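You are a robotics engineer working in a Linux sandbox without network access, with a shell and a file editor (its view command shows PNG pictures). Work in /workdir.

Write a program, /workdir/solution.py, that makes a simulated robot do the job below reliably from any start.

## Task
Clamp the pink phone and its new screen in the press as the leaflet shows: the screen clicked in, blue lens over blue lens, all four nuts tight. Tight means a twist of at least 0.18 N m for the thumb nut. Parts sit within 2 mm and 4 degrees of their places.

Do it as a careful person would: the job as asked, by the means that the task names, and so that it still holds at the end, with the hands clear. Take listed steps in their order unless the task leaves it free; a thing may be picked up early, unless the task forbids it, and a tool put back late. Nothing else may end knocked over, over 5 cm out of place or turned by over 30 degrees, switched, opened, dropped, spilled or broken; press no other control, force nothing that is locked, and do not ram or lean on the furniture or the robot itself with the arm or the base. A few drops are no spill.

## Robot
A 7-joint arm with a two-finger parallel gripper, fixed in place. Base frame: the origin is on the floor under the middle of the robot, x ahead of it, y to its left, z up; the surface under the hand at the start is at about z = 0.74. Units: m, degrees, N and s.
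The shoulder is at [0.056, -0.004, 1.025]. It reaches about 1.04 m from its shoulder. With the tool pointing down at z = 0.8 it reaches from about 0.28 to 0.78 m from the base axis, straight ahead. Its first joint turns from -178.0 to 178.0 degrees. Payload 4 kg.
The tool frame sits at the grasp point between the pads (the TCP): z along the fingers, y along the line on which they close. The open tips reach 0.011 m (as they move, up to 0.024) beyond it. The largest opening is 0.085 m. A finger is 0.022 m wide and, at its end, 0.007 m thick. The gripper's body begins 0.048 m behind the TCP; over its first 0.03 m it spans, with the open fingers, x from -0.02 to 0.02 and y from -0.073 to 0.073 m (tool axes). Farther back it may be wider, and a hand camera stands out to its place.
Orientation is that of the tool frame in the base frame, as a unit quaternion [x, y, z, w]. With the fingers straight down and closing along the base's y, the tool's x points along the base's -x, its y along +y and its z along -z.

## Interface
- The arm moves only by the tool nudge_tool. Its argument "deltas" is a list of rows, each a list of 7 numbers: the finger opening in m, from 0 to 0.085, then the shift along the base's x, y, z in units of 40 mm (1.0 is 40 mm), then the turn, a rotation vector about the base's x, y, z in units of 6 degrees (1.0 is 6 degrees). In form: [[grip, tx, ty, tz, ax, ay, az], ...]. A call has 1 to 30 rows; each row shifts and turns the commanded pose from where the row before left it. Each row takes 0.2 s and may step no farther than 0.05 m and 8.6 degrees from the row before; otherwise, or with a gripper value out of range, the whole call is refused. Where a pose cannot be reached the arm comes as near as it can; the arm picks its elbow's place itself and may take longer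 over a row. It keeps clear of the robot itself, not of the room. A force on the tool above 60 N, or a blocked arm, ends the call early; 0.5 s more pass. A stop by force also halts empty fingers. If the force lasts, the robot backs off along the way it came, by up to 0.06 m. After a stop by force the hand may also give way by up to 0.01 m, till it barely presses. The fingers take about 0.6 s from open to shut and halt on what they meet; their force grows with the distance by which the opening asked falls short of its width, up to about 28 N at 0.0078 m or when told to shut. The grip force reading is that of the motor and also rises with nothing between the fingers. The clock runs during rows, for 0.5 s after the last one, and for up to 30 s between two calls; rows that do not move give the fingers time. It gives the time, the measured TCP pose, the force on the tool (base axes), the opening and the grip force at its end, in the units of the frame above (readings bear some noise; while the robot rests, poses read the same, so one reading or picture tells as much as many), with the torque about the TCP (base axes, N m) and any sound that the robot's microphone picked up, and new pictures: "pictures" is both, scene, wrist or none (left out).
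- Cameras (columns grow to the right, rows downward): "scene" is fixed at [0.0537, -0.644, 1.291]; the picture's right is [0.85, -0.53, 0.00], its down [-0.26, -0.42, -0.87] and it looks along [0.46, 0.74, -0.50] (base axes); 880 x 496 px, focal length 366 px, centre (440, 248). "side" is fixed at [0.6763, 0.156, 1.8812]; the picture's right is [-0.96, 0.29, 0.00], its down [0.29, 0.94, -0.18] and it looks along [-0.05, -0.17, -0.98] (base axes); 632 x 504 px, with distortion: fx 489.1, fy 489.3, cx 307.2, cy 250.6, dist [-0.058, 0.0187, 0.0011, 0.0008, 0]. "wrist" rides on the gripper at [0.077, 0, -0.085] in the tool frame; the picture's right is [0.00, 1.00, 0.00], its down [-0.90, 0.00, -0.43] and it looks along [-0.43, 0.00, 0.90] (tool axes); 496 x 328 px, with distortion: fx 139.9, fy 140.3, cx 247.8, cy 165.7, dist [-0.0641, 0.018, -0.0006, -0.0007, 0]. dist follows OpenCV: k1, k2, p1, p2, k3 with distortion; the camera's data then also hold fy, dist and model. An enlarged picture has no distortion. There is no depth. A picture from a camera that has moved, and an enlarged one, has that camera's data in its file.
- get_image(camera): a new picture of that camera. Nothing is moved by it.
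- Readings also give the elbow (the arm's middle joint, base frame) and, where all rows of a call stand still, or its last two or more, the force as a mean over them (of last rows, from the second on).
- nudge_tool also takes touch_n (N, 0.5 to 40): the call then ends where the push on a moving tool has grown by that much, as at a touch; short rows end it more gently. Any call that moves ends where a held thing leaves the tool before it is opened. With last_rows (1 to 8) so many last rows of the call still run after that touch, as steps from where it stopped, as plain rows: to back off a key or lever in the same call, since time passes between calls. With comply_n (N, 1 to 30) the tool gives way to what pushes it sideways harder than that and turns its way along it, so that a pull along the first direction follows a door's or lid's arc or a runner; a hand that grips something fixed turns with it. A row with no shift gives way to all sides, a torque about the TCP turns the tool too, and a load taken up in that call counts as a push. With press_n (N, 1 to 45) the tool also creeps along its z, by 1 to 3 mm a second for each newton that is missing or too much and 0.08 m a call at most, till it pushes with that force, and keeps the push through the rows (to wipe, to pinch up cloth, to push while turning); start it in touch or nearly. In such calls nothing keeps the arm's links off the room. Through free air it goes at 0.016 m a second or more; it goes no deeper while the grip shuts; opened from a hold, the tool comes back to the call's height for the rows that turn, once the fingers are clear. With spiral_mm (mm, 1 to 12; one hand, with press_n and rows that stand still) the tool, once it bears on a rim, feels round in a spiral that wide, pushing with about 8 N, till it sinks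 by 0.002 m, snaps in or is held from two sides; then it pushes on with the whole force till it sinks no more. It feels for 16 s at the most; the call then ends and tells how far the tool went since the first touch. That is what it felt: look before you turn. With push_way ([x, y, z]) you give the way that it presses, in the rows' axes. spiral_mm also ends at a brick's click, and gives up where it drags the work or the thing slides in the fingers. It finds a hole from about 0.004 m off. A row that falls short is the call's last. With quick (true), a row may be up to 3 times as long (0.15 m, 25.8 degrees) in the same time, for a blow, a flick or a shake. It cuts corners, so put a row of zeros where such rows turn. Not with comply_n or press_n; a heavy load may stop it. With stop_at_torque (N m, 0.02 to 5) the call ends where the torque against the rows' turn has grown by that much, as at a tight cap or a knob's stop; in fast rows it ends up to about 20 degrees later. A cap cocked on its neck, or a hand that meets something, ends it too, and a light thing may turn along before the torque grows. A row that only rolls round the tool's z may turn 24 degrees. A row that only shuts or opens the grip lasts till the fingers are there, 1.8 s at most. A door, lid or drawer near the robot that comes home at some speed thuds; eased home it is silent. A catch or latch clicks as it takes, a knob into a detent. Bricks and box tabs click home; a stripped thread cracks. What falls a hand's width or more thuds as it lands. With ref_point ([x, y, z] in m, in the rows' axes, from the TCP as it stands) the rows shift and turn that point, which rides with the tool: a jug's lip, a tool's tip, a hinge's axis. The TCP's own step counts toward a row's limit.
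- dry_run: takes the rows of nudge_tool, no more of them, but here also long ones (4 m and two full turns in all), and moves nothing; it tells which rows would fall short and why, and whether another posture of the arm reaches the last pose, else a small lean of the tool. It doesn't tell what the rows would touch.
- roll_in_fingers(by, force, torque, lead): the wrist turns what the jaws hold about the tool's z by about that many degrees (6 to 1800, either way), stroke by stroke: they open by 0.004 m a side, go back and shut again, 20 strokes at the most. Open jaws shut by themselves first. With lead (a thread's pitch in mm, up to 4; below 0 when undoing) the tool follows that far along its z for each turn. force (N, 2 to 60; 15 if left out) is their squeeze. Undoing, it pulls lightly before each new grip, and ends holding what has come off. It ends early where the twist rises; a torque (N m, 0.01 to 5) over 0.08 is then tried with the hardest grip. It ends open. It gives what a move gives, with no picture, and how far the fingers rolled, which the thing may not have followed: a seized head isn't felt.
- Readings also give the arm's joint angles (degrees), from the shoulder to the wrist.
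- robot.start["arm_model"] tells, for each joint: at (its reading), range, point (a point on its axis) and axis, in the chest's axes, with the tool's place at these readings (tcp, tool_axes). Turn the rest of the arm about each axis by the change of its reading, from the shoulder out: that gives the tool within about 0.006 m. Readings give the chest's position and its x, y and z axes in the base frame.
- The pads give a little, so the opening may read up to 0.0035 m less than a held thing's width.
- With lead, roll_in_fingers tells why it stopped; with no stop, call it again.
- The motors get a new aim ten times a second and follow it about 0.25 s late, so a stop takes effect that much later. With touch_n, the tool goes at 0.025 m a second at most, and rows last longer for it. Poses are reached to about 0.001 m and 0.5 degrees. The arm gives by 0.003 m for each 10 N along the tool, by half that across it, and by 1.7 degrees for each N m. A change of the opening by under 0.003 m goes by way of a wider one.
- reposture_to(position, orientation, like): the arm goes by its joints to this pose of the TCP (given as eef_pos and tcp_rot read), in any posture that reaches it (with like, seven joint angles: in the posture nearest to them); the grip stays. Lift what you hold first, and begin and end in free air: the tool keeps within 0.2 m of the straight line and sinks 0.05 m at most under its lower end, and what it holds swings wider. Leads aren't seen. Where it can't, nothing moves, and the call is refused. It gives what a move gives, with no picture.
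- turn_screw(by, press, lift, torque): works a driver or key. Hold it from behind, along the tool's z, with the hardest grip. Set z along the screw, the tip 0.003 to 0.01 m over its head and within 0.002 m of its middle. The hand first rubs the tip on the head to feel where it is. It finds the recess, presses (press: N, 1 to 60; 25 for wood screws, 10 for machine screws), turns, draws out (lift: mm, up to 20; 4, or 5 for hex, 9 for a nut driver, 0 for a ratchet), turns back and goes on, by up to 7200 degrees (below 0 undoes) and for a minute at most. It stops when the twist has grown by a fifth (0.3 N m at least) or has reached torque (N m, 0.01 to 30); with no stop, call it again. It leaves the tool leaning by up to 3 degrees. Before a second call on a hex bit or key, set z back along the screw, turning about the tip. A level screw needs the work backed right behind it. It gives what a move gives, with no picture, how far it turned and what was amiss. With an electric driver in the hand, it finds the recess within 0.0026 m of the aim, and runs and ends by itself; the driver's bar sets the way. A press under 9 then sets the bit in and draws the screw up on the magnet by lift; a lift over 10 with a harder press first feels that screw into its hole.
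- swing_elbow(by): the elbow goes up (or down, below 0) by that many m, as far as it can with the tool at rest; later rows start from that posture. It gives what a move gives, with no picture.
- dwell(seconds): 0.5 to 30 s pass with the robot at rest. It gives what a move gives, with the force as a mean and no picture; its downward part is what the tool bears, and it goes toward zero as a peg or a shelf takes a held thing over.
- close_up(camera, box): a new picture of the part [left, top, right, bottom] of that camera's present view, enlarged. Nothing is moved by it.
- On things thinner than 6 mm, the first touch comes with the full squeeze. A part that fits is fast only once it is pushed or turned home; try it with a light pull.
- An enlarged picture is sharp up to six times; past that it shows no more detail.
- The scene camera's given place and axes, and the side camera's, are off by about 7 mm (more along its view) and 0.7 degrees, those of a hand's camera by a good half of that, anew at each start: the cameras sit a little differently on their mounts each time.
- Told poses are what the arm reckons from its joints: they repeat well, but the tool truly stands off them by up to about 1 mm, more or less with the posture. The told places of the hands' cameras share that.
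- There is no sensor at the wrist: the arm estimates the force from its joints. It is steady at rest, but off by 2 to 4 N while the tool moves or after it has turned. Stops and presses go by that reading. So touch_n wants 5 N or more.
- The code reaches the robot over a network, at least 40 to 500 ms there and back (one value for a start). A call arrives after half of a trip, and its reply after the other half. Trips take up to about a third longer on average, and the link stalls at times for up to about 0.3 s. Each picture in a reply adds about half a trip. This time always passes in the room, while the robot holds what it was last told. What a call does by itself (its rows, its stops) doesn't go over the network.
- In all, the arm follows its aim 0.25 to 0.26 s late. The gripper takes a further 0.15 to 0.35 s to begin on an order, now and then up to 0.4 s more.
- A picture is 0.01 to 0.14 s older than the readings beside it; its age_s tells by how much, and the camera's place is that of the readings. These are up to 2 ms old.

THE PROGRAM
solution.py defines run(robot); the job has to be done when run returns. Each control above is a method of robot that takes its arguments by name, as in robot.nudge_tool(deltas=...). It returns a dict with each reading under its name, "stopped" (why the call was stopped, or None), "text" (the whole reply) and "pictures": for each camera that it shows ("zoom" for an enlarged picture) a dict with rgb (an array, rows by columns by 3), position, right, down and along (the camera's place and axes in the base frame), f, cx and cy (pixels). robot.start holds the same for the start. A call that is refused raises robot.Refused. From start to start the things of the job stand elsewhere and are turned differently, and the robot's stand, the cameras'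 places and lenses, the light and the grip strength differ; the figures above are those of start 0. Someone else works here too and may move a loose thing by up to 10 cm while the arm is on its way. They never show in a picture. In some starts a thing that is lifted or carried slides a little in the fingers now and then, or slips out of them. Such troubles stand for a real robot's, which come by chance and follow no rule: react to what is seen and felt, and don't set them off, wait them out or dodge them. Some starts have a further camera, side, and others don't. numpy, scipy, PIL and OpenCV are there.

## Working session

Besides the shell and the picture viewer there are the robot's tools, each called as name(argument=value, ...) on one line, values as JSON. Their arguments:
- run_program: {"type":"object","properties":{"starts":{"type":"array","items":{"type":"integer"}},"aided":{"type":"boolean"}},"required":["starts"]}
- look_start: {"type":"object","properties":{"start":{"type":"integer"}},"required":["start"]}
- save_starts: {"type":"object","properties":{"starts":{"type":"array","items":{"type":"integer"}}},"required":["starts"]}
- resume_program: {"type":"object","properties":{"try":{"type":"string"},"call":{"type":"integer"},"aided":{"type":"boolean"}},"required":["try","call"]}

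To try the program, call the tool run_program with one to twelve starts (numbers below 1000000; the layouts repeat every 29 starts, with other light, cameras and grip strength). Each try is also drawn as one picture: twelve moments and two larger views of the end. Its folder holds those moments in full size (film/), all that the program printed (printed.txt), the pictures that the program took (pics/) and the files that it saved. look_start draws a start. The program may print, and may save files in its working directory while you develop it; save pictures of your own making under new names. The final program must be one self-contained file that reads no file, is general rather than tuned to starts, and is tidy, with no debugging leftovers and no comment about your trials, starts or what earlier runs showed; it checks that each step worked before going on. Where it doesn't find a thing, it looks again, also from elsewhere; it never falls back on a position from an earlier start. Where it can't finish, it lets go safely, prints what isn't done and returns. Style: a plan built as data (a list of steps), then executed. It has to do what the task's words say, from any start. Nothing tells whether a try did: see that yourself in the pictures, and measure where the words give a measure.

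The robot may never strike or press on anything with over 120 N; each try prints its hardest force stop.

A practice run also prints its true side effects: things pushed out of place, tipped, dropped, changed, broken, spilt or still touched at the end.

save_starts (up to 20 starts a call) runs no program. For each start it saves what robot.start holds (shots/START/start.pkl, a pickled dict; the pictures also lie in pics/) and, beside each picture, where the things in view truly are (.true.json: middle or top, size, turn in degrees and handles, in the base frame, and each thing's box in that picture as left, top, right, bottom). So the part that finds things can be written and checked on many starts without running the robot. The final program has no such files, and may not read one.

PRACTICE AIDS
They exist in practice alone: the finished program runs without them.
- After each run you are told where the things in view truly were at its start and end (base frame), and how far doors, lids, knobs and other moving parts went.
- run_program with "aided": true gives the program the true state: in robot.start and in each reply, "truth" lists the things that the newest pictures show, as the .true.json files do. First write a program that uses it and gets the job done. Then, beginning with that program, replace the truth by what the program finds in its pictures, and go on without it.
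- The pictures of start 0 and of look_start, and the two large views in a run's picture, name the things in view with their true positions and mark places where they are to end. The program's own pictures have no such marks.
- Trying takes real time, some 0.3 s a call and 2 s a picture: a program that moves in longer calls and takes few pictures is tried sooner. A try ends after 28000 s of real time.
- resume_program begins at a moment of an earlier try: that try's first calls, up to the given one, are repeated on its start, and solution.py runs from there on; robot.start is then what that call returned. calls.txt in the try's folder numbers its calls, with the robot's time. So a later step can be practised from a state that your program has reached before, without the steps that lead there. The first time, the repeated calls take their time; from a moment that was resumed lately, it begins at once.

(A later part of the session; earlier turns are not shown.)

```bash
cd /workdir; cat dev/src/30_cam.py dev/src/40_kinds.py
```

```text
# ---------------------------------------------------------------- the hand camera

def camera_pose(picture):
    axes = np.array([picture["right"], picture["down"], picture["along"]]).T
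    return pose(picture["position"], Rotation.from_matrix(axes).as_matrix())


class Camera:
    """The hand camera; `error` is how it truly sits against its told place."""

    def __init__(self, robot, arm):
        self.robot, self.arm = robot, arm
        self.lens = robot.start["pictures"]["wrist"]
        self.mount = inverse(arm.pose) @ camera_pose(self.lens)
        self.error = np.eye(4)

    def shoot(self, box):
        height, width = self.lens["rgb"].shape[:2]
        box = np.clip(np.round(box), 0, (width, height, width, height))
        picture = self.robot.close_up(camera="wrist", box=[int(edge) for edge in box])["pictures"]["zoom"]
        return View(picture, self, self.arm.opening)

    def look_at(self, points, margin=0.01):
        """An enlarged picture that holds the points."""
        local = carry(inverse(self.arm.pose @ self.mount @ self.error), points)
        depth = np.maximum(local[:, 2:], 0.03)
        pixels = local[:, :2] / depth * self.lens["f"] + (self.lens["cx"], self.lens["cy"])
        border = margin / depth * self.lens["f"]
        size = np.array(self.lens["rgb"].shape[1::-1])
        low, high = np.clip((pixels - border).min(0), 0, size), np.clip((pixels + border).max(0), 0, size)
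        half = size / 2 * max(((high - low) / size).max(), 1 / 6)
        middle = np.clip((low + high) / 2, half, size - half)
        return self.shoot((*(middle - half), *(middle + half)))

    def look_wide(self):
        """Most of the view beyond the finger tips."""
        height, width = self.lens["rgb"].shape[:2]
        return self.shoot((0.17 * width, 0, 0.83 * width, 0.62 * height))

    def tool_for(self, position, rotation):
        """The pose of the tool, so turned, that puts the camera at this position."""
        return pose(position - rotation @ self.mount[:3, 3], rotation)


class View:
    """One picture with the place it was taken from."""

    def __init__(self, picture, camera, opening):
        self.rgb = np.ascontiguousarray(picture["rgb"][..., :3], np.float32)
        self.told, self.camera, self.opening = camera_pose(picture), camera, opening
        self.tool = self.told @ inverse(camera.mount)
        self.focal, self.centre = picture["f"], np.array([picture["cx"], picture["cy"]]) - 0.5

    @property
    def eye(self):
        return (self.told @ self.camera.error)[:3, 3]

    def project(self, points):
        local = carry(inverse(self.told @ self.camera.error), points)
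        return local[..., :2] / np.maximum(local[..., 2:], 1e-3) * self.focal + self.centre

    def sample(self, pixels):
        """Colours at a two-dimensional array of pixels; NaN outside the picture."""
        pixels = np.clip(pixels, -10, 5000).astype(np.float32)
        return cv2.remap(self.rgb, pixels, None, cv2.INTER_LINEAR, borderValue=(np.nan,) * 3)

    def hidden_by(self, frame, boxes, points):
        """Which points lie behind or in any of the boxes, which are given in that frame."""
        eye, points = carry(inverse(frame), self.eye), carry(inverse(frame), points)
        hidden = np.zeros(points.shape[:-1], bool)
        for low, high in boxes:
            first, second = (low - eye) / (points - eye + 1e-12), (high - eye) / (points - eye + 1e-12)
            enter, leave = np.minimum(first, second).max(-1), np.maximum(first, second).min(-1)
            hidden |= (enter < leave) & (enter < 1) & (leave > 0)
        return hidden

    def behind_hand(self, points):
        return self.hidden_by(self.tool, hand_boxes(self.opening)[:7], points)


# ---------------------------------------------------------------- what the things look like

def hues(rgb):
    """How much redder and how much bluer than green, as logarithms, and the brightness."""
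    logs = np.log(rgb + 6.0)
    return logs[..., 0] - logs[..., 1], logs[..., 2] - logs[..., 1], rgb.mean(-1)


def purple(red, blue, _):
    return ramp(red, -0.05, 0.12) * ramp(blue, 0.18, 0.35)


def pink(red, blue, _):
    return ramp(red, 0.08, 0.25) * ramp(blue, -0.2, -0.05) * ramp(red - blue, -0.1, 0.05)


def orange(red, blue, _):
    return ramp(red, 0.1, 0.25) * ramp(-blue, 0.2, 0.45)


def brass(red, blue, light):
    glare = 0.8 * ramp(light, 225, 245)
    return np.maximum(ramp(-blue, 0.1, 0.35) * ramp(red, -0.2, -0.05) * ramp(-red, -0.5, -0.38), glare)


def azure(red, blue, light):
    return ramp(blue - red, 0.64, 0.84) * ramp(light, 25, 45)


def grey(red, blue, light):
    return ramp(-np.hypot(red, blue), -0.4, -0.22) * ramp(light, 35, 60)


def white(red, blue, light):
    return grey(red, blue, light) * ramp(light, 50, 110)


def black(red, blue, light):
    return ramp(-light, -85, -45) * ramp(red - blue, -0.7, -0.4)


def charcoal(red, blue, light):
    return ramp(-light, -110, -75) * ramp(-np.hypot(red, blue), -0.38, -0.25)


def rectangle(length, width, corner=0.0, at=(0.0, 0.0)):
    """Anticlockwise, with the corners cut off."""
    x, y = length / 2, width / 2
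    half = [(x, corner - y), (x, y - corner), (x - corner, y), (corner - x, y)]
    return np.array(half + [(-u, -v) for u, v in half]) + at


def circle(radius, at=(0.0, 0.0), sides=16):
    angles = (np.arange(sides) + 0.5) * 2 * np.pi / sides
    return radius * np.c_[np.cos(angles), np.sin(angles)] + at


def edge_points(polygon, spacing, skip_corners):
    """Points on a polygon's sides, with the direction of each side."""
    points, ways = [], []
    for start, end in zip(polygon, np.roll(polygon, -1, 0)):
        length = np.linalg.norm(end - start)
        if length < 1e-6 or (skip_corners and np.abs(end - start).min() > 1e-6):
            continue
        count = max(1, round(length / spacing))
        points += [start + (end - start) * (index + 0.5) / count for index in range(count)]
        ways += [(end - start) / length] * count
    return np.pad(points, ((0, 0), (0, 1))), np.pad(ways, ((0, 0), (0, 1)))


def points_inside(polygon, spacing):
    low, high = polygon.min(0), polygon.max(0)
    grid = np.mgrid[low[0] + spacing / 2:high[0]:spacing, low[1] + spacing / 2:high[1]:spacing].reshape(2, -1).T
    contour = (polygon * 1000).astype(np.float32)
    keep = [cv2.pointPolygonTest(contour, tuple(point * 1000), False) > 0 for point in grid]
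    return np.pad(grid[keep], ((0, 0), (0, 1)))


@dataclass(eq=False)
class Kind:
    """A flat-topped thing. Its frame lies in its top face, with x along its length."""
    name: str
    outline: np.ndarray
    thickness: float
    colour: object                  # of the top face along its edges
    period: float = 180.0           # the turn after which its outline repeats
    cutouts: tuple = ()             # holes and dark fields in the top face
    marks: tuple = ()               # (polygon, depth) of what shows in a recess
    patch: tuple = None             # (polygon, colour) by which it is told, if not the whole face
    lens: bool = False              # whether it has a blue lens at its +x end
    grips: tuple = ()               # (heading of the hand on it, width between the fingers)
    hang: float = 0.0               # how far it is to hang below the finger tips
    slope: float = 0.0              # of a face that leans back
    blocks: tuple = ()              # (lowest, highest) corners of the areas that make it up, if not one
    rests: float = 0.0              # how high above the table it is laid out
    dip: float = 0.0                # how much lower its top is between its ends
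    upright: object = None          # the kind that this one is, fallen on its side
    roll: float = 0.0               # how far it then has to be rolled to settle flat
    lean: float = 0.0               # of the hand that takes it, to leave room for that

    def __post_init__(self):
        self.upright = self.upright or self
        self.radius = np.linalg.norm(self.outline, axis=1).max()
        spacing = self.radius / 28
        rim, ways = edge_points(self.outline, spacing, skip_corners=self.period >= 180)
        pieces = [(rim - UP * self.dip * (np.abs(rim[:, :1]) < 0.8 * self.radius), ways, "top")]
        if self.thickness:
            pieces.append((rim[::2] - UP * self.thickness, ways[::2], "foot"))
        pieces += [(*edge_points(cutout[::-1], spacing * 1.5, False), "cutout") for cutout in self.cutouts]
        for polygon, depth in self.marks:
            points, ways = edge_points(polygon, spacing, True)
            pieces.append((points - UP * depth, ways, "mark"))
        lean = turn((self.slope, 0, 0)).T
        self.points = np.vstack([points for points, _, _ in pieces]) @ lean
        self.ways = np.vstack([ways for _, ways, _ in pieces]) @ lean
        self.walls = np.cross(self.ways, UP @ lean)
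        self.role = np.concatenate([[role] * len(points) for points, _, role in pieces])
        self.patch = self.patch or (self.outline, self.colour)
        self.patch_points = points_inside(self.patch[0], self.radius / 10) @ lean
        self.face = points_inside(self.outline, min(0.01, self.radius / 12)) @ lean
        self.solid = np.vstack([self.points, self.face])
        self.boxes = np.array([((*low, -self.thickness), (*high, 0.0))
                               for low, high in self.blocks or [(self.outline.min(0), self.outline.max(0))]])


def across(width):
    return (0.0, width), (180.0, width)


SLAB = rectangle(0.136, 0.059, 0.009)
SPACER = 0.011
PIN_X, PIN_Y, PIN_HEIGHT = 0.0786, 0.022, 0.014
STUD_X, STUD_Y, STUD_HEIGHT = 0.036, 0.047, 0.052
THREAD_PITCH = 0.001

PRESS = Kind("press", rectangle(0.226, 0.124, 0.007), 0.014, grey)
LEAFLET = Kind("leaflet", rectangle(0.42, 0.322, 0.005, at=(0.0, 0.161)), 0.0, white, 360.0, slope=55.0)
STOP = Kind("end stop",
            np.array([(-0.0381, -0.01), (0.0381, -0.01), (0.0381, 0.024), (0.0315, 0.024), (0.0301, 0.022),
                      (0.0301, 0.01), (-0.0301, 0.01), (-0.0301, 0.022), (-0.0315, 0.024), (-0.0381, 0.024)]),
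            0.024, purple, 360.0, cutouts=(circle(0.0033, (-PIN_Y, 0)), circle(0.0033, (PIN_Y, 0))),
            grips=(*across(0.020), (90.0, 0.0762), (-90.0, 0.0762)), hang=0.006,
            blocks=(((-0.0381, -0.01), (0.0381, 0.01)), ((-0.0381, 0.01), (-0.0301, 0.024)),
                    ((0.0301, 0.01), (0.0381, 0.024))))
BED = Kind("silicone bed", SLAB, 0.006, azure, grips=across(0.059), hang=0.001, rests=SPACER)
PHONE = Kind("phone", SLAB, 0.008, pink, lens=True, patch=(rectangle(0.044, 0.046, at=(0.033, 0)), charcoal),
             marks=((rectangle(0.1324, 0.0557, 0.009), 0.001), (rectangle(0.062, 0.046, at=(-0.022, 0)), 0.001)),
             grips=BED.grips, hang=0.0015, rests=SPACER)
DISPLAY = rectangle(0.1084, 0.0510)
SCREEN = Kind("screen", rectangle(0.1334, 0.0563, 0.008), 0.0025, white, cutouts=(DISPLAY,), lens=True,
              patch=(DISPLAY, black), grips=across(0.056), hang=-0.0017, rests=SPACER)
PAD = Kind("pressing pad", SLAB, 0.007, orange, grips=BED.grips, hang=0.0015, rests=SPACER)
PLATE = Kind("pressure plate", SLAB, 0.008, grey, grips=BED.grips, hang=0.0015, rests=SPACER)
BAR = Kind("cross bar", rectangle(0.1136, 0.0177, 0.003), 0.010, black,
           cutouts=(circle(0.0035, (-STUD_Y, 0)), circle(0.0035, (STUD_Y, 0))),
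           grips=across(0.018), hang=0.002, rests=SPACER)
NUT = Kind("thumb nut", circle(0.013, sides=12), 0.014, brass, 30.0, cutouts=(circle(0.0033),),
           grips=tuple((way, 0.0251) for way in range(0, 360, 30)), hang=0.003)

STOP_ON_EARS = Kind("end stop", rectangle(0.0762, 0.024), 0.034, purple, grips=(*STOP.grips[2:], *across(0.024)),
                    hang=0.02, upright=STOP, roll=75.0, lean=-30.0)
ON_SIDE = (STOP_ON_EARS, replace(STOP_ON_EARS, dip=0.014, hang=0.009),
           Kind("cross bar", rectangle(0.1136, 0.010), 0.0177, black, grips=across(0.010), hang=0.009,
                upright=BAR, roll=55.0),
           Kind("thumb nut", rectangle(0.020, 0.014), 0.022, brass, grips=across(0.014), hang=0.012,
                upright=NUT, roll=55.0))


def attitudes(kind):
    """The ways in which a part of this kind may lie."""
    return [kind.upright, *(other for other in ON_SIDE if other.upright is kind.upright)]
```

```bash
cd /workdir; cat dev/src/50_fit.py
```

```text
# ---------------------------------------------------------------- finding and measuring things

AREA = (0.1, 1.05, -0.7, 0.85)      # x and y limits of what is searched


@dataclass(eq=False)
class Sighting:
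    kind: Kind
    pose: np.ndarray
    fit: float = 0.0        # the share of its edges that the picture has, along or across it, whichever is less
    looks: float = 0.0      # how well its colours agree
    outline: float = 0.0    # the share of all its edges that the picture has

    @property
    def quality(self):
        """The plain shapes of parts on their sides are matched more easily, and count for less."""
        return self.fit * self.looks * (0.85 if self.kind in ON_SIDE else 1.0)

    @property
    def lowest(self):
        return carry(self.pose, self.kind.points)[:, 2].min()

    def stray(self, target):
        """How far, seen from above, any point of it lies from where it would be at the target."""
        angle = wrap(yaw_of(self.pose) - yaw_of(target), 360.0 if self.kind.lens else self.kind.period)
        sweep = 0.0 if self.kind is NUT else self.kind.radius * abs(np.radians(angle))
        return apart(self.pose, target) + sweep


def nudged(frame, change):
    """The frame after a shift and a turn along its own axes."""
    return frame @ pose(change[:3], turn(change[3:]))


class Edges:
    """Where a picture has edges across the edges that a thing would show at a given pose."""
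    STEP = 0.5

    def __init__(self, view, kind, frame, spans, screen=None):
        eye = carry(inverse(frame), view.eye)
        facing = ((eye - kind.points) * kind.walls).sum(1) > 0
        world = carry(frame, kind.points)
        pixels = view.project(world)
        along = view.project(carry(frame, kind.points + 1e-4 * kind.ways)) - pixels
        along /= np.linalg.norm(along, axis=1, keepdims=True) + 1e-12
        outward = np.c_[-along[:, 1], along[:, 0]]
        drop = np.where(kind.role == "foot", 1.0, -1.0)[:, None] * UP * kind.thickness
        wall = np.abs(((view.project(carry(frame, kind.points + drop)) - pixels) * outward).sum(1))
        keep = np.where(kind.role == "foot", facing, (kind.role != "top") | ~facing | (wall > 3))
        keep &= ~view.behind_hand(world) & (pixels > 3).all(1) & (pixels < np.array(view.rgb.shape[1::-1]) - 4).all(1)
        if screen:
            keep &= ~screen(view, world)
        self.view, self.points, self.ways = view, kind.points[keep], kind.ways[keep]
        self.telling = np.where(kind.role == "top", ~facing | (kind.thickness == 0), kind.role != "foot")[keep]
        self.weight = np.where(self.telling, 1.0, np.where((kind.role == "foot") & (wall < 6), 2.0, 0.3)[keep])
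        self.tinted = self.telling & (kind.role[keep] != "mark")
        self.pixels, self.outward, along = pixels[keep], outward[keep], along[keep]
        sizes = np.array([1e-4] * 3 + [0.05] * 3)
        self.slopes = np.stack([((view.project(carry(nudged(frame, change), self.points)) - self.pixels)
                                 * self.outward).sum(1) for change in np.diag(sizes)], 1) / sizes
        if keep.any():
            self.reach = min(np.abs(self.slopes * spans).sum(1).max() + 4, 90)
            self.scan(kind, along)

    def scan(self, kind, along):
        self.offsets = np.arange(-np.ceil(self.reach) - 3, np.ceil(self.reach) + 3.1, self.STEP)
        line = self.pixels[:, None] + self.offsets[:, None] * self.outward[:, None]
        colours = np.mean([self.view.sample(line + side * along[:, None]) for side in (-1.2, 0, 1.2)], 0)
        change = gaussian_filter1d(colours, 1.3, axis=1, order=1) / self.STEP
        light = gaussian_filter1d(colours.mean(2), 4, axis=1)
        self.contrast = np.nan_to_num(np.linalg.norm(change, axis=2))
        relative = np.nan_to_num(self.contrast / (light + 40))
        peaks = (self.contrast == maximum_filter1d(self.contrast, 5, axis=1)) & (relative > 0.012)
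        self.strength = peaks * relative / (relative + 0.04)
        tint = np.nan_to_num(kind.colour(*hues(colours)))
        inner, outer = np.roll(tint, 3, 1), np.roll(tint, -3, 1)
        middle = len(self.offsets) // 2
        self.within, self.without = tint[:, middle - 6:middle + 1].max(1), tint[:, middle + 3:middle + 10].min(1)
        self.merit = self.strength * (0.4 + 0.3 * inner + 0.3 * np.clip(inner - outer, 0, 1))

    def votes(self, changes, slack):
        """For each change of the pose, the merit of the edges that come within the slack (pixels)."""
        near = self.merit.copy()
        for shift in 2 ** np.arange(int(np.log2(slack / self.STEP)) + 1):
            padded = np.pad(near, ((0, 0), (shift, shift)))
            near = np.maximum(near, np.maximum(padded[:, 2 * shift:], padded[:, :-2 * shift])
                              - 0.6 * shift * self.STEP / slack)
        index = np.rint((changes @ self.slopes.T - self.offsets[0]) / self.STEP).astype(int)
        return near[np.arange(len(near)), np.clip(index, 0, near.shape[1] - 1)].sum(1)

    def nearest(self, slack):
        """Offset (pixels) and strength of the best edge near each point."""
        close = np.clip(1 - (self.offsets / slack) ** 2, 0, 1)
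        rows, best = np.arange(len(self.merit)), np.clip((self.merit * close).argmax(1), 1, len(close) - 2)
        before, peak, after = (self.contrast[rows, best + side] for side in (-1, 0, 1))
        fine = np.clip(0.5 * (before - after) / np.minimum(before - 2 * peak + after, -1e-6), -1, 1)
        return self.offsets[best] + fine * self.STEP, self.strength[rows, best] * (close[best] > 0)


def edges_in(views, kind, frame, spans=np.zeros(6), screen=None):
    found = [Edges(view, kind, frame, spans, screen) for view in views]
    return [edges for edges in found if len(edges.points)]


def best_change(found, spans):
    """The change of pose within the spans that gathers most edges, by narrowing down random trials."""
    random = np.random.default_rng(0)
    pixels = max(edges.reach for edges in found)
    kept, count = np.zeros((1, 6)), 2000 if spans[3:5].max() < 2 else 6000
    for width in (1.0, 0.3, 0.15, 0.08, 0.04, 0.02):
        trials = kept[random.integers(len(kept), size=count)] + random.uniform(-1, 1, (count, 6)) * spans * width
        trials = np.vstack([kept, np.clip(trials, -spans, spans)])
        votes = sum(edges.votes(trials, max(1.5, pixels * min(width, 0.5) / 3)) for edges in found)
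        kept = trials[np.argsort(-votes)[:max(20, int(300 * width))]]
    return kept[0]


def measure(views, kind, guess, spans, leeway, screen=None):
    """Fit a thing to its edges.

    The spans tell how far to search, and the leeway how far the result may stray from the guess on
    the evidence of a few edges; both are shifts along and turns about the thing's own axes.
    `screen(view, points)` tells which points other things hide.
    """
    frame, spans, leeway = guess, np.array(spans, float), np.array(leeway, float)
    for share in (1.0, 0.25):
        found = edges_in(views, kind, frame, spans * share, screen)
        if not found:
            return Sighting(kind, guess)
        frame = nudged(frame, best_change(found, spans * share))
    for slack in (3.5, 2.5, 2.0):
        found = edges_in(views, kind, frame, screen=screen)
        if not found:
            return Sighting(kind, guess)
        offsets, strength = (np.concatenate(values) for values in zip(*(edges.nearest(slack) for edges in found)))
        slopes = np.vstack([edges.slopes for edges in found])
        weight = strength * np.concatenate([edges.weight for edges in found])
        strayed = inverse(guess) @ frame
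        strayed, change = np.r_[strayed[:3, 3], turn_of(strayed)], np.zeros(6)
        for scale in (slack / 2, slack / 4, slack / 6):
            robust = weight / (1 + ((slopes @ change - offsets) / scale) ** 2)
            change = np.linalg.solve(slopes.T * robust @ slopes + np.diag(leeway ** -2),
                                     slopes.T * robust @ offsets - strayed / leeway ** 2)
        frame = nudged(frame, change)
    met = ramp(strength, 0.15, 0.45) * ramp(-np.abs(slopes @ change - offsets), -1.6, -0.8)
    telling = np.concatenate([edges.telling for edges in found])
    ways = np.abs(np.vstack([edges.ways for edges in found]))
    sides = [ways[:, 0] * telling, np.hypot(ways[:, 1], ways[:, 2]) * telling]
    fit = min((met * side).sum() / max(side.sum(), 10) for side in sides)
    frame = lens_ahead(views, kind, frame, screen)
    outline = (met * telling).sum() / max(telling.sum(), 10)
    return Sighting(kind, frame, fit, looks_of(views, kind, frame, found, screen), outline)


def colours_at(views, points, screen):
    """The colours of the points in each view, NaN where they are not seen."""
    colours = np.array([view.sample(view.project(points)[None])[0] for view in views])
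    for row, view in zip(colours, views):
        row[view.behind_hand(points) | (screen(view, points) if screen else False)] = np.nan
    return colours


def mean_seen(values):
    values = values[np.isfinite(values)]
    return float(values.mean()) if values.size else 0.0


def lens_ahead(views, kind, frame, screen):
    """The frame, turned end for end if the lens and the speaker show at the other end, which should be blank."""
    if not kind.lens:
        return frame
    row = np.mgrid[0.0605:1:1, -0.02:0.02:27j, 0:1].reshape(3, -1).T
    ends = [frame, frame @ level(yaw=180)]
    logs = [np.log(colours_at(views, carry(end, row), screen) + 20) for end in ends]
    busy = [mean_seen(np.abs(values[:, 3:] - values[:, :-3])) for values in logs]
    return ends[int(busy[0] > 0 and busy[1] > busy[0] + 0.04)]


def looks_of(views, kind, frame, found, screen):
    """How well the colours on a thing's face and on both sides of its edges agree with its kind."""
    colours = colours_at(views, carry(frame, kind.patch_points), screen)
    looks = ramp(mean_seen(kind.patch[1](*hues(colours))), 0.3, 0.8)
    looks *= ramp(mean_seen(np.concatenate([edges.within[edges.tinted] for edges in found])), 0.15, 0.6)
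    if kind.colour not in (grey, white):
        looks *= ramp(-mean_seen(np.concatenate([edges.without[edges.tinted] for edges in found])), -0.9, -0.5)
    return float(looks)


def plainness(views, kind, frame, screen):
    """From 0 for a face with a pattern on it to 1 for a blank one."""
    points = kind.patch_points[kind.patch_points[:, :2].max(1) < 0.02]
    here, beside = (np.log(colours_at(views, carry(frame, points + (step, step, 0)), screen).mean(2) + 10)
                    for step in (0.0, 0.005))
    return ramp(-mean_seen(ramp(np.abs(here - beside), 0.15, 0.3)), -0.15, -0.05)


def top_view(view, height, area, cell):
    """The picture redrawn on a level plane: rows run along x and columns along y; NaN where unseen."""
    grid = np.mgrid[area[0]:area[1]:cell, area[2]:area[3]:cell].transpose(1, 2, 0)
    points = np.dstack([grid, np.full(grid.shape[:2], height)])
    colours = view.sample(view.project(points))
    seen = np.isfinite(colours[..., 0])
    colours[seen] = np.where(view.behind_hand(points[seen])[:, None], np.nan, colours[seen])
    return colours, points


def likely_poses(view, kind, height, count, screen, area):
    """Poses at that height where the outline and the colour of a kind match the picture best, with their scores."""
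    cell, span = max(0.0022, kind.radius / 20), 1.45 * (view.eye[2] - height)
    x, y = view.eye[:2]
    area = max(area[0], x - span), min(area[1], x + span), max(area[2], y - span), min(area[3], y + span)
    if min(area[1] - area[0], area[3] - area[2]) < 0.03:
        return []
    colours, points = top_view(view, height, area, cell)
    seen = np.isfinite(colours[..., 0])
    colours = np.nan_to_num(colours)
    tint = (kind.patch[1](*hues(colours)) * seen).astype(np.float32)
    if screen:
        tint[tint > 0] *= ~screen(view, points[tint > 0])
    size = int(kind.radius / cell) + 2
    if tint.sum() < 10:
        return []
    if kind.lens:
        tint -= 0.1 * seen
    smooth = cv2.GaussianBlur(colours, (0, 0), 0.6)
    down, right = np.gradient(smooth, axis=(0, 1))
    energy = (down ** 2 + right ** 2).sum(2) + (0.05 * (smooth.mean(2) + 40)) ** 2
    grain = np.dstack([(down ** 2 - right ** 2).sum(2), 2 * (down * right).sum(2)]) / energy[..., None]
    grain *= cv2.erode(seen.astype(np.uint8), np.ones((5, 5)))[..., None]
    left, top, width, rows = cv2.boundingRect((tint > 0.3).astype(np.uint8))
    window = np.s_[max(top - size, 0):top + rows + size, max(left - size, 0):left + width + size]
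    layers = np.dstack([cv2.GaussianBlur(grain, (0, 0), 0.8), tint])[window].astype(np.float32)
    layers, points = np.pad(layers, ((size, size), (size, size), (0, 0))), points[window]
    yaws = np.arange(0, 360 if kind.lens else kind.period, max(4.0, np.degrees(2.2 * cell / kind.radius)))
    scores = np.array([cv2.matchTemplate(layers, template(kind, yaw, cell, size), cv2.TM_CCORR) for yaw in yaws])
    best, matches = scores.max(0), []
    while len(matches) < count and best.max() > 0.4:
        row, column = np.unravel_index(best.argmax(), best.shape)
        matches.append((best.max(), level(*points[row, column], yaws[scores[:, row, column].argmax()])))
        cv2.circle(best, (int(column), int(row)), int(0.02 / cell), 0.0, -1)
    return matches


def template(kind, yaw, cell, size):
    rotation = turn(UP * yaw)[:2, :2]
    result = np.zeros((2 * size + 1, 2 * size + 1, 3), np.float32)
    top = kind.role == "top"
    rows, columns = np.rint(kind.points[top, :2] @ rotation.T / cell + size).astype(int).T
    walls = kind.walls[top, :2] @ rotation.T
    np.add.at(result, (rows, columns, 0), (walls[:, 0] ** 2 - walls[:, 1] ** 2) / top.sum())
    np.add.at(result, (rows, columns, 1), 2 * walls[:, 0] * walls[:, 1] / top.sum())
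    mask = np.zeros(result.shape[:2], np.uint8)
    corners = (kind.patch[0] @ rotation.T / cell + size)[:, ::-1]
    cv2.fillPoly(mask, [np.rint(corners * 16).astype(np.int32)], 1, shift=4)
    result[..., 2] = 0.5 * mask / mask.sum()
    return result


def find(views, kind, heights, count, doubt, lean, screen=None, area=AREA):
    """Sightings of a kind with its top within `doubt` of one of the heights and leaning by `lean` at most."""
    matches = [(*match, view.eye) for view in views
               for match in likely_poses(view, kind, np.mean(heights), count + 2, screen, area)]
    guesses = []
    for _, guess, eye in sorted(matches, key=lambda match: -match[0]):
        if all(Sighting(kind, guess).stray(other) > 0.012 for other, _ in guesses):
            guesses.append((guess, guess[:3, 3] - eye))
    spans = (0.007 + doubt, 0.007 + doubt, doubt, lean, lean, min(15.0, np.degrees(0.007 / kind.radius)))
    leeway = (0.02, 0.02, doubt / 2, 0.05 + lean, 0.05 + lean, 20.0)
    return [measure(views, kind, shifted(guess, ray * (height - guess[2, 3]) / ray[2]), spans, leeway, screen)
            for guess, ray in guesses[:2 * count + 3] for height in heights]


def calibrate(camera, views, press):
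    """Find how the camera sits on its mount, and the press, from pictures of the press."""
    def apply(values):
        camera.error = nudged(np.eye(4), values[:6])
        return press @ level(*values[6:])

    def misses(values):
        frame = apply(values)
        rows = [((edges.view.project(carry(frame, edges.points)) - edges.pixels) * edges.outward).sum(1) - offsets
                for edges, offsets, _ in matches]
        weights = [weight for _, _, weight in matches]
        return np.r_[np.concatenate(rows) * np.concatenate(weights), values / leeway]

    leeway = np.array([0.01] * 3 + [1.0] * 3 + [0.02, 0.02, 1e-5, 5.0])
    matches = []
    for view in views:
        seen = measure([view], PRESS, press, (0.015, 0.015, 0.012, 1.0, 1.0, 3.0), (0.02, 0.02, 0.02, 2.0, 2.0, 5.0))
        if seen.fit > 0.6:
            edges = Edges(view, PRESS, seen.pose, np.zeros(6))
            offsets, strength = edges.nearest(2.0)
            matches.append((edges, offsets, strength * edges.telling))
    if len(matches) < len(views) - 1:
        raise Trouble("the press is not clearly seen")
    result = least_squares(misses, np.zeros(10), x_scale=[1e-3] * 3 + [0.1] * 3 + [1e-3] * 3 + [0.1],
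                           loss="soft_l1", f_scale=0.5)
    if np.median(np.abs(result.fun)) > 0.8:
        raise Trouble("the pictures of the press do not agree")
    return apply(result.x)
```

```bash
cd /workdir; cat dev/src/60_bench.py dev/src/65_grip.py
```

```text
# ---------------------------------------------------------------- what is known of the table

TABLE_HEIGHT = 0.74
CORNERS = np.array([(1, 1), (-1, -1), (1, -1), (-1, 1)])
POSTS = np.array([((x - 0.003, y - 0.003, 0.0), (x + 0.003, y + 0.003, height))
                  for place, height in (((STUD_X, STUD_Y), STUD_HEIGHT), ((PIN_X, PIN_Y), PIN_HEIGHT))
                  for x, y in CORNERS * place])
POST_POINTS = np.vstack([np.mgrid[low[0]:high[0]:2j, low[1]:high[1]:2j, 0:high[2]:7j].reshape(3, -1).T
                         for low, high in POSTS])
KIT = {STOP: 2, BED: 1, PHONE: 1, SCREEN: 1, PAD: 1, PLATE: 1, BAR: 2, NUT: 4}
SUPPORTS = (0.005, 0.015, 0.025), (0.035, 0.045, 0.055)     # how high above the table a fallen part may lie
TILTS = (0, 0, 0), (-18, 0, 0), (18, 0, 0), (0, -18, 0), (0, 18, 0), (-36, 0, 0), (36, 0, 0), (0, -36, 0), (0, 36, 0)


def distance_to(boxes, points):
    """The least distance between any of the points and any of the boxes."""
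    outside = np.maximum(np.maximum(boxes[:, :1] - points, points - boxes[:, 1:]), 0.0)
    return np.sqrt((outside ** 2).sum(2).min(initial=1.0))


def grown(boxes, margin):
    return boxes + np.array([[-margin], [margin]])


class Bench:
    """The press, the leaflet and the parts, as last seen."""

    def __init__(self):
        self.press = self.leaflet = self.bare = self.cells = self.border = None
        self.loose, self.seated = [], []
        self.known = []         # the loose parts as they were before the present stock-taking
        self.last = None        # the part being dealt with, where it was last held or expected
        self.blanks = []        # where a part was looked for or gripped in vain

    @property
    def table(self):
        return self.press[2, 3] - PRESS.thickness

    def cover(self, but=None, kind=None):
        """A function that tells which points are hidden by the things other than one, or are seen
        against a known part of the given kind."""
        parts = [part for part in self.loose + self.seated if part is not but]
        things = [(self.press, POSTS)] + [(part.pose, part.kind.boxes - ((0, 0, 0), (0, 0, 0.0005))) for part in parts]
        if self.leaflet is not None:
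            things.append((self.leaflet @ pose(rotation=turn((LEAFLET.slope, 0, 0))), grown(LEAFLET.boxes, 0.004)))
        alike = [(part.pose, grown(part.kind.boxes, 0.002)) for part in parts if kind and part.kind in attitudes(kind)]

        def hidden(view, points):
            return np.any([view.hidden_by(*thing, points) for thing in things]
                          + [view.hidden_by(*thing, 2 * points - view.eye) for thing in alike], 0)
        return hidden

    def clearance(self, tools, boxes, but=None):
        """The least distance of boxes that ride with the tool from the things, and from the table."""
        points = np.vstack([carry(self.press, POST_POINTS), carry(self.press, PRESS.solid),
                            carry(self.leaflet, LEAFLET.solid)]
                           + [carry(part.pose, part.kind.solid) for part in self.loose + self.seated if part is not but])
        least = 1.0
        for tool in tools:
            local = carry(inverse(tool), points)
            least = min(least, distance_to(boxes, local[(np.abs(local[:, :2]) < 0.16).all(1)]))
            lowest = np.minimum(boxes[:, 0] * tool[2, :3], boxes[:, 1] * tool[2, :3]).sum(1) + tool[2, 3]
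            least = min(least, lowest[4:].min() - self.table - SPACER)
        return least

    def map_table(self, views):
        """Note where the table is bare, going by its colour around the press."""
        around = carry(self.press, edge_points(rectangle(0.26, 0.16), 0.005, False)[0] - UP * PRESS.thickness)
        own = np.nanmedian(np.array(hues(colours_at(views, around, None))[:2]).reshape(2, -1), 1)
        maps = [top_view(view, self.table, AREA, 0.005) for view in views]
        red, blue, _ = hues(np.array([colours for colours, _ in maps]))
        bare = (np.hypot(red - own[0], blue - own[1]) < 0.17).any(0).astype(np.uint8)
        _, labels, stats, _ = cv2.connectedComponentsWithStats(cv2.morphologyEx(bare, cv2.MORPH_OPEN, np.ones((3, 3))))
        self.bare, self.cells = labels == 1 + stats[1:, cv2.CC_STAT_AREA].argmax(), maps[0][1]
        self.border = cv2.convexHull(self.cells[self.bare][:, :2].astype(np.float32))

    def on_table(self, frame):
        return cv2.pointPolygonTest(self.border, (frame[0, 3], frame[1, 3]), True) > 0.005

    def on_press(self, part):
        return distance_to(PRESS.boxes, carry(inverse(self.press), carry(part.pose, part.kind.solid)) * (1, 1, 0)) == 0

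    def as_laid_out(self, part):
        return abs(part.pose[2, 3] - part.kind.thickness - part.kind.rests - self.table) < 0.003

    def overlap(self, known, seen):
        """Whether a sighting takes up the room of a known thing, or lies under one that has never been moved."""
        points = carry(inverse(known.pose) @ seen.pose, seen.kind.face)
        under, over = 0.03 if self.as_laid_out(known) else 0.008, min(0.003, seen.kind.thickness - 0.004)
        boxes = known.kind.boxes[:, :, None] + np.array([[(0.002, 0.002, -under)], [(-0.002, -0.002, over)]])
        return ((points > boxes[:, 0]) & (points < boxes[:, 1])).all(2).any(0).mean() > 0.12

    def remeasure(self, views, part, shift, lift, lean, guess=None):
        """Measure a part that lies within these bounds of where it is thought, or guessed, to be."""
        kind, frame = (guess or part).kind, (guess or part).pose
        spin = min(15.0, np.degrees(min(shift, 0.008) / kind.radius))
        return measure(views, kind, frame, (shift, shift, lift, lean, lean, spin),
                       (0.02, 0.02, lift / 2, lean, lean, 20.0), self.cover(part, kind))

    def study(self, views, part):
        """Measure a part that may lie anyhow near where it is thought to be."""
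        foot = level(*part.pose[:2, 3], part.pose[2, 3] - part.kind.thickness, yaw_of(part.pose))
        flats = [Sighting(kind, foot @ level(z=rise + kind.thickness, yaw=yaw)) for kind in attitudes(part.kind)
                 for rise in (0.0, -SPACER, SPACER) for yaw in np.arange(0, kind.period, 180)]
        best = self.remeasure(views, part, 0.015, 0.008, 8.0)
        for tilt, lift, lean in [((0, 0, 0), 0.003, 0.3)] + [(tilt, 0.008, 12.0) for tilt in TILTS]:
            guesses = [Sighting(flat.kind, nudged(flat.pose, (0, 0, 0, *tilt))) for flat in flats
                       if flat.kind in KIT or not any(tilt)]
            best = max([self.remeasure(views, part, 0.015, lift, lean, guess) for guess in guesses] + [best],
                       key=lambda seen: seen.quality)
            best = max(best, self.remeasure(views, part, 0.003, 0.003, 4.0, best), key=lambda seen: seen.quality)
            if best.fit * best.looks > 0.88:
                break
        return best

    def free_spots(self, part, shoulder):
        """Poses for a part on the bare table in easy reach, the nearest first. One that is on its side
        is rolled so far that it will settle flat, or else left as it lies."""
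        kind = part.kind
        room = cv2.distanceTransform(self.bare.astype(np.uint8), cv2.DIST_L2, 5) * 0.005
        spots = self.cells[::3, ::3][room[::3, ::3] > kind.radius + 0.015]
        spots = spots[np.abs(np.linalg.norm(spots[:, :2] - shoulder[:2], axis=1) - 0.52) < 0.13]
        for other in self.loose:
            if other is not part:
                away = np.linalg.norm(spots[:, :2] - other.pose[:2, 3], axis=1)
                spots = spots[away > kind.radius + other.kind.radius + 0.015]
        spots = spots[np.argsort(np.linalg.norm(spots - part.pose[:3, 3], axis=1))]
        for rolls in ({kind.roll, -kind.roll}, {0.0}):
            for spot, swing, roll in product(spots, (0, -30, 30, -60, 60, 90), rolls):
                frame = nudged(level(*spot, yaw_of(part.pose) + swing), (0, 0, 0, roll, 0, 0))
                yield shifted(frame, UP * (self.table + (0.02 if roll else 0.0) - Sighting(kind, frame).lowest))

    def find_leaflet(self, views):
        face = np.mgrid[-0.2:0.2:9j, 0.01:0.31:7j, 0:1].reshape(3, -1).T
        ring = edge_points(rectangle(0.45, 0.352, at=(0.0, 0.161)), 0.04, False)[0]
        weights = np.r_[np.full(len(face), 1 / len(face)), np.full(len(ring), -1 / len(ring))]
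        places = np.mgrid[0.4:0.95:0.015, -0.4:0.6:0.02, self.table:1:1].reshape(3, -1).T
        best = []
        for yaw in range(-120, -59, 6):
            shape = carry(level(yaw=yaw), np.vstack([face, ring]) @ turn((LEAFLET.slope, 0, 0)).T)
            tints = np.array([white(*hues(view.sample(view.project(places[:, None] + shape)))) for view in views])
            scores = np.nansum(tints, 0) / np.maximum(np.isfinite(tints).sum(0), 1) @ weights
            best.append((scores.max(), *places[scores.argmax()], yaw))
        seen = measure(views, LEAFLET, level(*max(best)[1:]), (0.025, 0.02, 0.002, 2.0, 0.0, 6.0),
                       (0.05, 0.05, 0.002, 2.0, 0.2, 10.0))
        if seen.fit < 0.3:
            raise Trouble("the leaflet is not clearly seen")
        self.leaflet = seen.pose

    def missing(self):
        """The kinds of which a part is neither in the press nor known to lie on the table."""
        known = [part.kind.upright for part in self.seated + self.loose]
        return [kind for kind, count in KIT.items() if known.count(kind) < count]

    def note_seated(self, part):
        self.loose.remove(part)
        self.seated.append(part)
        self.last = None

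    def doubt(self, part):
        """Note that a part was not to be had where it was thought to be."""
        self.blanks.append(Sighting(part.kind, part.pose))
        self.last, part.fit = self.last or part, 0.0

    def trust(self, seen):
        """A sighting's quality, marked down if it has misled before or lies far from where the part was last."""
        blanks = sum(blank.kind is seen.kind and seen.stray(blank.pose) < 0.012 for blank in self.blanks)
        away = min((apart(part.pose, seen.pose) for part in [*self.known, self.last]
                    if part and part.kind in attitudes(seen.kind)), default=0.0)
        usual = seen.kind in KIT and self.as_laid_out(seen)
        return (seen.quality + 0.1 * usual) * 0.7 ** blanks * (1 - 0.5 * ramp(away, 0.11, 0.2))

    def has_room(self, seen):
        others = [Sighting(PRESS, self.press)] + self.seated + self.loose
        return self.on_table(seen.pose) and seen.lowest > self.table - 0.006 and not any(
            self.overlap(other, seen) or (other.kind in attitudes(seen.kind) and apart(other.pose, seen.pose) < 0.02)
            for other in others)

    def admit(self, sightings, least):
        """Add to the loose parts the best sightings that are of a missing kind and have room where they are."""
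        for seen in sorted(sightings, key=self.trust, reverse=True):
            if seen.kind.upright in self.missing() and self.trust(seen) > least and self.has_room(seen):
                self.loose.append(seen)

    def search(self, views, kind, supports, doubt, lean, area=AREA):
        """Sightings of a kind that rests that high above the table."""
        heights, screen = np.add(supports, self.table + kind.thickness), self.cover(kind=kind)
        sightings = find(views, kind, heights, KIT[kind.upright], doubt, lean, screen, area)
        for seen in sightings if kind is PLATE else ():     # it is as grey as the boards and their spacers
            seen.looks *= plainness(views, kind, seen.pose, screen)
        return sightings

    def search_near(self, views, kind, frame):
        """Sightings of a kind that lies anyhow near this pose, the two likeliest measured with care."""
        area = np.repeat(frame[:2, 3], 2) + np.array([-1, 1, -1, 1]) * (0.13 + kind.radius)
        leads = [seen for supports in SUPPORTS for seen in self.search(views, kind, supports, 0.006, 10.0, area)]
        leads = sorted(filter(self.has_room, leads), key=self.trust, reverse=True)
        found = [self.study(views, lead) for lead in leads[:1]]
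        if found and found[0].quality < 0.75:
            found += [self.study(views, lead) for lead in [lead for lead in leads
                                                           if apart(lead.pose, leads[0].pose) > 0.015][:1]]
        return found

    def take_stock(self, views):
        """Find the parts that are not yet in the press: as last seen, lying flat, or wherever one may have fallen."""
        self.known, self.loose = [part for part in self.loose if part.quality], []
        self.admit([self.remeasure(views, part, 0.006, 0.002, 0.3) for part in self.known], 0.55)
        found = [seen for kind in self.missing() for seen in self.search(views, kind, (0.0, SPACER), 0.002, 0.0)]
        for kind in attitudes(self.last.kind) if self.last else ():
            self.admit(found, 0.86)
            if kind.upright in self.missing():
                found += self.search_near(views, kind, self.last.pose)
        self.admit(found, 0.55)
        self.admit([Sighting(part.kind, part.pose, 0.5, 0.5) for part in self.known], 0.0)
        self.admit(found, 0.25)


# ---------------------------------------------------------------- ways to hold a part

@dataclass
class Grip:
    """A pinch across a part. The hand may lean about the line on which the fingers close, come in
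    twisted, so that the part turns as they close, and take the part off its middle."""
    kind: Kind
    heading: float
    width: float
    lean: float = 0.0
    twist: float = 0.0
    along: float = 0.0

    @property
    def opening(self):
        return min(WIDEST, self.width + 0.014 + 0.05 * np.tan(np.radians(abs(self.twist))))

    @property
    def hold(self):
        """The tool in the part's frame once the fingers are shut."""
        rotation = turn(UP * self.heading) @ FINGERS_DOWN[:3, :3] @ turn((0, self.lean, 0))
        tip = np.array([self.along, 0.0, self.kind.hang - self.kind.thickness])
        return pose(tip - rotation[:, 2] * tip_reach(self.width), rotation)

    def tool(self, frame, table):
        """Where the tool takes a part that lies at this pose, its finger tips clear of the table if they can be."""
        tool = frame @ level(yaw=self.twist) @ self.hold
        lowest = carry(tool, [(side * 0.011, 0, tip_reach(self.width)) for side in (-1, 1)])[:, 2].min()
        return shifted(tool, UP * max(0.0, table + min(0.004, frame[2, 3] - table - 0.0045) - lowest))


def upright_grips(kind):
    return [Grip(kind, heading, width) for heading, width in kind.grips]


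def all_grips(kind):
    """The plainest first."""
    shifts = (0.0, -0.012, 0.012, -0.024, 0.024) if kind.period == 180 else (0.0,)
    grips = [Grip(kind, heading, width, lean, twist, along) for heading, width in kind.grips
             for lean in range(-54, 55, 3) for along in shifts
             for twist in ((0, -10, 10, -20, 20) if width < 0.025 else (0,))]
    return sorted(grips, key=lambda grip: abs(grip.lean - kind.lean) + 0.8 * abs(grip.twist) + 1500 * abs(grip.along))
```

```bash
cd /workdir; cat dev/src/70_work.py
```

```text
# ---------------------------------------------------------------- looking, moving and handling

def expect(stopped):
    if stopped:
        raise Trouble(f"the arm stopped short ({stopped})")


class Handler:
    """Finds parts, picks them up and sets them down."""

    def __init__(self, robot):
        self.arm = Arm(robot)
        self.camera = Camera(robot, self.arm)
        self.bench = Bench()
        self.held = self.in_hand = self.width = None
        self.blocked = []       # poses of the tool that did not work out
        self.viewpoints = cycle(((0, 0.40, 0.57), (10, 0.34, 0.50), (-8, 0.36, 0.64), (4, 0.44, 0.45)))

    def travel(self, target):
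        """Up, over the things and down to the target."""
        arm, bench = self.arm, self.bench
        boxes = hand_boxes(max(arm.grip, arm.opening))
        if self.held:
            points = carry(self.in_hand, self.held.kind.points)
            boxes = np.vstack([[(points.min(0), points.max(0))], boxes])
        for rise, pull in sorted(product((0.08, 0.115, 0.16, 0.22, 0.3), (0.0, 0.05, 0.1, 0.16)), key=sum):
            ups = [shifted(end, UP * max(0.0, bench.table + rise - end[2, 3])) for end in (arm.aim, target)]
            pulled = [shifted(up, -pull * turn(UP * arm.bearing(up[:3, 3]))[:, 0]) for up in ups]
            path = arm.sweep_path([ups[0], *pulled, ups[1]] if pull else ups, 0.03 if self.held else 0.04)
            if bench.clearance(path, boxes, self.held) > 0.012:
                break
        else:
            raise Trouble("there is no free way for the hand")
        expect(arm.line(ups[0]) or arm.follow(path) or arm.line(target) or arm.rest(1))
        arm.trim()

    def room(self, tool, opening, but=None):
        """The hand's clearance as it comes down to this pose; negative if it cannot get there."""
        if not self.arm.can_reach(tool) or any(np.abs(tool - other).max() < 0.006 for other in self.blocked):
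            return -1.0
        return self.bench.clearance([shifted(tool, UP * rise) for rise in (0.0, 0.02, 0.04, 0.07)],
                                    hand_boxes(opening), but)

    def feel_top(self, frame, within=0.005):
        """How far above this pose the shut finger tips, which hover over it, meet a surface."""
        arm = self.arm
        tool = level(*frame[:2, 3], frame[2, 3] + tip_reach(0.0), yaw_of(arm.aim)) @ FINGERS_DOWN
        arm.set_grip(0.0)
        expect(arm.line(shifted(tool, UP * (within + 0.004)), 0.005, touch_n=10))
        touched = arm.lower(tool[2, 3] - within - 0.004)
        height = arm.pose[2, 3] - tool[2, 3]
        arm.lift(0.03)
        if not touched:
            raise Trouble("there is nothing to be felt where it should be")
        return height

    # -- looking

    def lookout(self, bearing, distance, height):
        """The pose of the tool from which the camera looks down on the table from there."""
        facing = turn(UP * bearing)
        position = np.r_[self.arm.shoulder[:2], TABLE_HEIGHT + height] + distance * facing[:, 0]
        return self.camera.tool_for(position, facing @ turn((0, -10, 0)) @ turn(UP * 90) @ FINGERS_DOWN[:3, :3])

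    def lookouts(self):
        """Poses that overlook the whole table, other ones at each call."""
        swing, height, distance = next(self.viewpoints)
        return [self.lookout(bearing, distance, height) for bearing in range(swing - 42, swing + 40, 20)]

    def survey(self, tools):
        views = []
        for tool in tools:
            self.arm.sweep(tool)
            self.arm.rest(1)
            views.append(self.camera.look_wide())
        return views

    def look_near(self, frame):
        """Pictures of the table about a place, from three sides."""
        spot = np.r_[frame[:2, 3], self.bench.table]
        distance = np.clip(np.linalg.norm((spot - self.arm.shoulder)[:2]), 0.42, 0.68)
        for aside, nearer in ((-0.01, 0.0), (0.05, 0.1), (0.11, 0.0)):
            tool = self.lookout(self.arm.bearing(spot) + np.degrees(aside / distance), distance - nearer, 0.3)
            if self.room(tool, WIDEST) > 0.015:
                self.travel(tool)
                yield self.camera.look_at(spot[None], 0.15)

    def look_round(self):
        """Look closely where a part was lost and over the whole table; again from elsewhere if one is missing."""
        bench, self.arm.grip = self.bench, WIDEST
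        for _ in range(2):
            close = list(self.look_near(bench.last.pose)) if bench.last else []
            tools = self.lookouts()
            self.travel(tools[0])
            wide = self.survey(tools)
            bench.map_table(wide)
            bench.take_stock(wide + close)
            if not bench.missing():
                break

    def inspect(self, part, shift, lift, lean):
        """Measure a part that lies within these bounds of where it is thought to be."""
        view = self.camera.look_at(carry(part.pose, part.kind.points), 0.006 + shift)
        return self.bench.remeasure([view], part, shift, lift, lean)

    def locate(self, part):
        """Measure the loose part under the hand; if it lies higher, lower or askew, from several sides."""
        arm, bench = self.arm, self.bench
        around, above = carry(part.pose, part.kind.points), shifted(arm.aim, UP * 0.04)
        views = [self.camera.look_at(around, 0.02)]
        seen = bench.remeasure(views, part, 0.015, 0.002, 0.3)
        if seen.quality < 0.75 or not bench.as_laid_out(seen):
            expect(arm.line(above))
            for aside in ((-0.02, 0.06, 0), (-0.07, 0, 0), (-0.02, -0.06, 0)):
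                tool = shifted(above, turn(UP * arm.bearing(above[:3, 3])) @ aside)
                if self.room(tool, arm.grip) > 0.006:
                    expect(arm.line(tool) or arm.rest(1))
                    views.append(self.camera.look_at(around, 0.025))
            expect(arm.line(above))
            seen = bench.study(views, part)
        if seen.quality < 0.45:
            bench.doubt(part)
            raise Trouble(f"the {part.kind.name} is not where it was seen")
        part.kind, part.pose = seen.kind, seen.pose

    def look_in_hand(self):
        """Measure the held part, which may have slid, and the press in one picture; returns the press."""
        arm, bench, part = self.arm, self.bench, self.held
        part.pose = arm.pose @ self.in_hand
        view = self.camera.look_at(np.vstack([carry(part.pose, part.kind.points),
                                              carry(bench.press, PRESS.points)]), 0.005)
        across = np.abs(self.in_hand[1, :2]) if part.kind is not NUT else np.zeros(2)
        slight = np.r_[0.004 - 0.003 * across, 0.002, 0.5 + 2 * across, 1.0]
        large = np.r_[0.012 - 0.011 * across, 0.007, 0.5 + 12 * across, 1.0]
        firm, slid = (measure([view], part.kind, part.pose, spans, leeway, bench.cover(part)) for spans, leeway in
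                      ((slight, np.r_[0.002 - 0.001 * across, 0.0007, 0.25 + 0.5 * across, 0.5]), (large, large / 2)))
        seen = slid if slid.outline > firm.outline + 0.1 else firm
        if seen.outline * seen.looks < 0.35 or seen.pose[:3, 0] @ part.pose[:3, 0] < 0:
            raise Trouble(f"the {part.kind.name} does not lie in the fingers as expected")
        part.pose, self.in_hand = seen.pose, inverse(view.tool) @ seen.pose
        tips = carry(inverse(self.in_hand), UP * tip_reach(self.width))
        if tilt_of(self.in_hand) > 6 or np.linalg.norm(tips[:2]) > 0.014 or tips[2] < -part.kind.thickness - 0.004:
            raise Trouble(f"the {part.kind.name} has slid too far in the fingers")
        press = measure([view], PRESS, bench.press, (0.002, 0.002, 0.001, 0, 0, 0.5),
                        (0.001, 0.001, 0.0003, 0.05, 0.05, 0.3), bench.cover())
        return press.pose if press.fit > 0.4 else bench.press

    # -- picking up

    def pick(self, part, grip):
        """Take the part up; False if a close look shows that the grip has to be chosen anew."""
        arm, bench, kind = self.arm, self.bench, part.kind
        arm.grip = grip.opening
        planned = grip.tool(part.pose, bench.table)
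        self.travel(shifted(planned, UP * (kind.thickness + 0.025)))
        self.locate(part)
        tool = grip.tool(part.pose, bench.table)
        shift, rotation = gap(planned, tool)
        if part.kind is not kind or np.linalg.norm(shift) > 0.008 or (np.abs(rotation) > (4, 4, 25)).any():
            return False
        self.blocked.append(planned)
        expect(arm.line(shifted(tool, UP * (kind.thickness + 0.02))))
        if arm.lower(tool[2, 3], 0.004, 10) or arm.settle(tool, 0.0, 0.0008):
            raise Trouble(f"the fingers met something on their way to the {kind.name}")
        tool = arm.pose
        arm.set_grip(grip.width - 0.009)
        tool[2, 3] = arm.pose[2, 3]     # the tips may bear on the table as they close
        self.held, self.width, self.in_hand = part, grip.width, inverse(tool) @ part.pose @ level(yaw=grip.twist)
        if not self.holds():
            bench.doubt(part)
        self.check_hold()
        bench.last, part.fit = part, 0.0        # from here on its place is unknown, should it fall
        self.blocked.pop()
        expect(arm.lift(0.03))
        self.check_hold()
        return True

    def holds(self):
        return self.held is not None and -0.005 < self.arm.opening - self.width < 0.002

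    def check_hold(self):
        if not self.holds():
            raise Trouble(f"the {self.held.kind.name} is not in the fingers")

    def upright_way(self, part, frame, goals):
        """The best upright grip on a part at this pose, with the goal that it can be brought to."""
        arm, ways = self.arm, []
        for grip in upright_grips(part.kind) if part.kind in KIT else ():
            tool = grip.tool(frame, self.bench.table)
            room = self.room(tool, grip.opening, part)
            for goal in goals:
                if room > 0.003 and arm.can_reach(goal @ grip.hold):
                    roll = abs(arm.split(tool)[1]) + abs(arm.split(goal @ grip.hold)[1])
                    ways.append((roll / 100 - min(room, 0.01) * 300 + grip.width * 20, len(ways), grip, goal))
        return min(ways)[2:] if ways else None

    def any_grip(self, part):
        for least, grip in product((0.003, 0.0005), all_grips(part.kind)):
            if self.room(grip.tool(part.pose, self.bench.table), grip.opening, part) > least:
                return grip
        self.blocked = []
        self.bench.doubt(part)
        raise Trouble(f"the {part.kind.name} cannot be reached")

    def fetch(self, kind, goals):
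        """Take a part of this kind with the hand upright, by way of a handier spot if need be."""
        bench = self.bench
        for _ in range(8):
            part = min((part for part in bench.loose if part.kind.upright is kind), default=None,
                       key=lambda part: (not bench.on_press(part), not self.upright_way(part, part.pose, goals),
                                         np.linalg.norm(part.pose[:3, 3] - self.arm.shoulder)))
            if not part:
                raise Trouble(f"no {kind.name} is to be seen")
            grip, goal = self.upright_way(part, part.pose, goals) or (self.any_grip(part), None)
            if not self.pick(part, grip):
                continue
            if goal is not None:
                return goal
            if part.kind is kind:
                self.put_aside(lambda spot: self.upright_way(part, spot, goals))
            else:
                self.put_aside()
                self.look_round()
        raise Trouble(f"the {kind.name} cannot be taken upright")

    # -- setting down

    def let_go(self):
        arm = self.arm
        if self.held:
            self.held.pose, self.held = arm.pose @ self.in_hand, None
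        arm.set_grip(arm.opening + 0.011)
        arm.line(arm.aim @ level(z=-0.035), 0.01)
        arm.aim = arm.pose

    def put_aside(self, suits=lambda spot: True):
        arm, part = self.arm, self.held
        for spot in self.bench.free_spots(part, arm.shoulder):
            tool = spot @ inverse(self.in_hand)
            if self.room(tool, self.width + 0.01, part) > 0.003 and suits(spot):
                break
        else:
            raise Trouble(f"there is no room to put the {part.kind.name} down")
        self.blocked.append(tool)
        self.travel(shifted(tool, UP * 0.025))
        self.check_hold()
        if not arm.lower(tool[2, 3] - 0.032, 0.002) or arm.pose[2, 3] - tool[2, 3] > 0.013:
            raise Trouble(f"the spot for the {part.kind.name} is not as it was seen")
        self.check_hold()
        self.blocked.pop()
        self.let_go()
        part.pose, part.fit = spot, float(part.kind in KIT)

    def free_hand(self):
        """Set down whatever is in the fingers, aside or else where it is, and rise."""
        arm = self.arm
        arm.rest(1)
        for _ in range(3):
            if self.holds():
                try:
                    self.put_aside()
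                except Trouble:
                    arm.lift(0.02)
        if arm.opening > arm.grip + 0.003:
            arm.lower(self.bench.table, 0.003)
        self.let_go()
```

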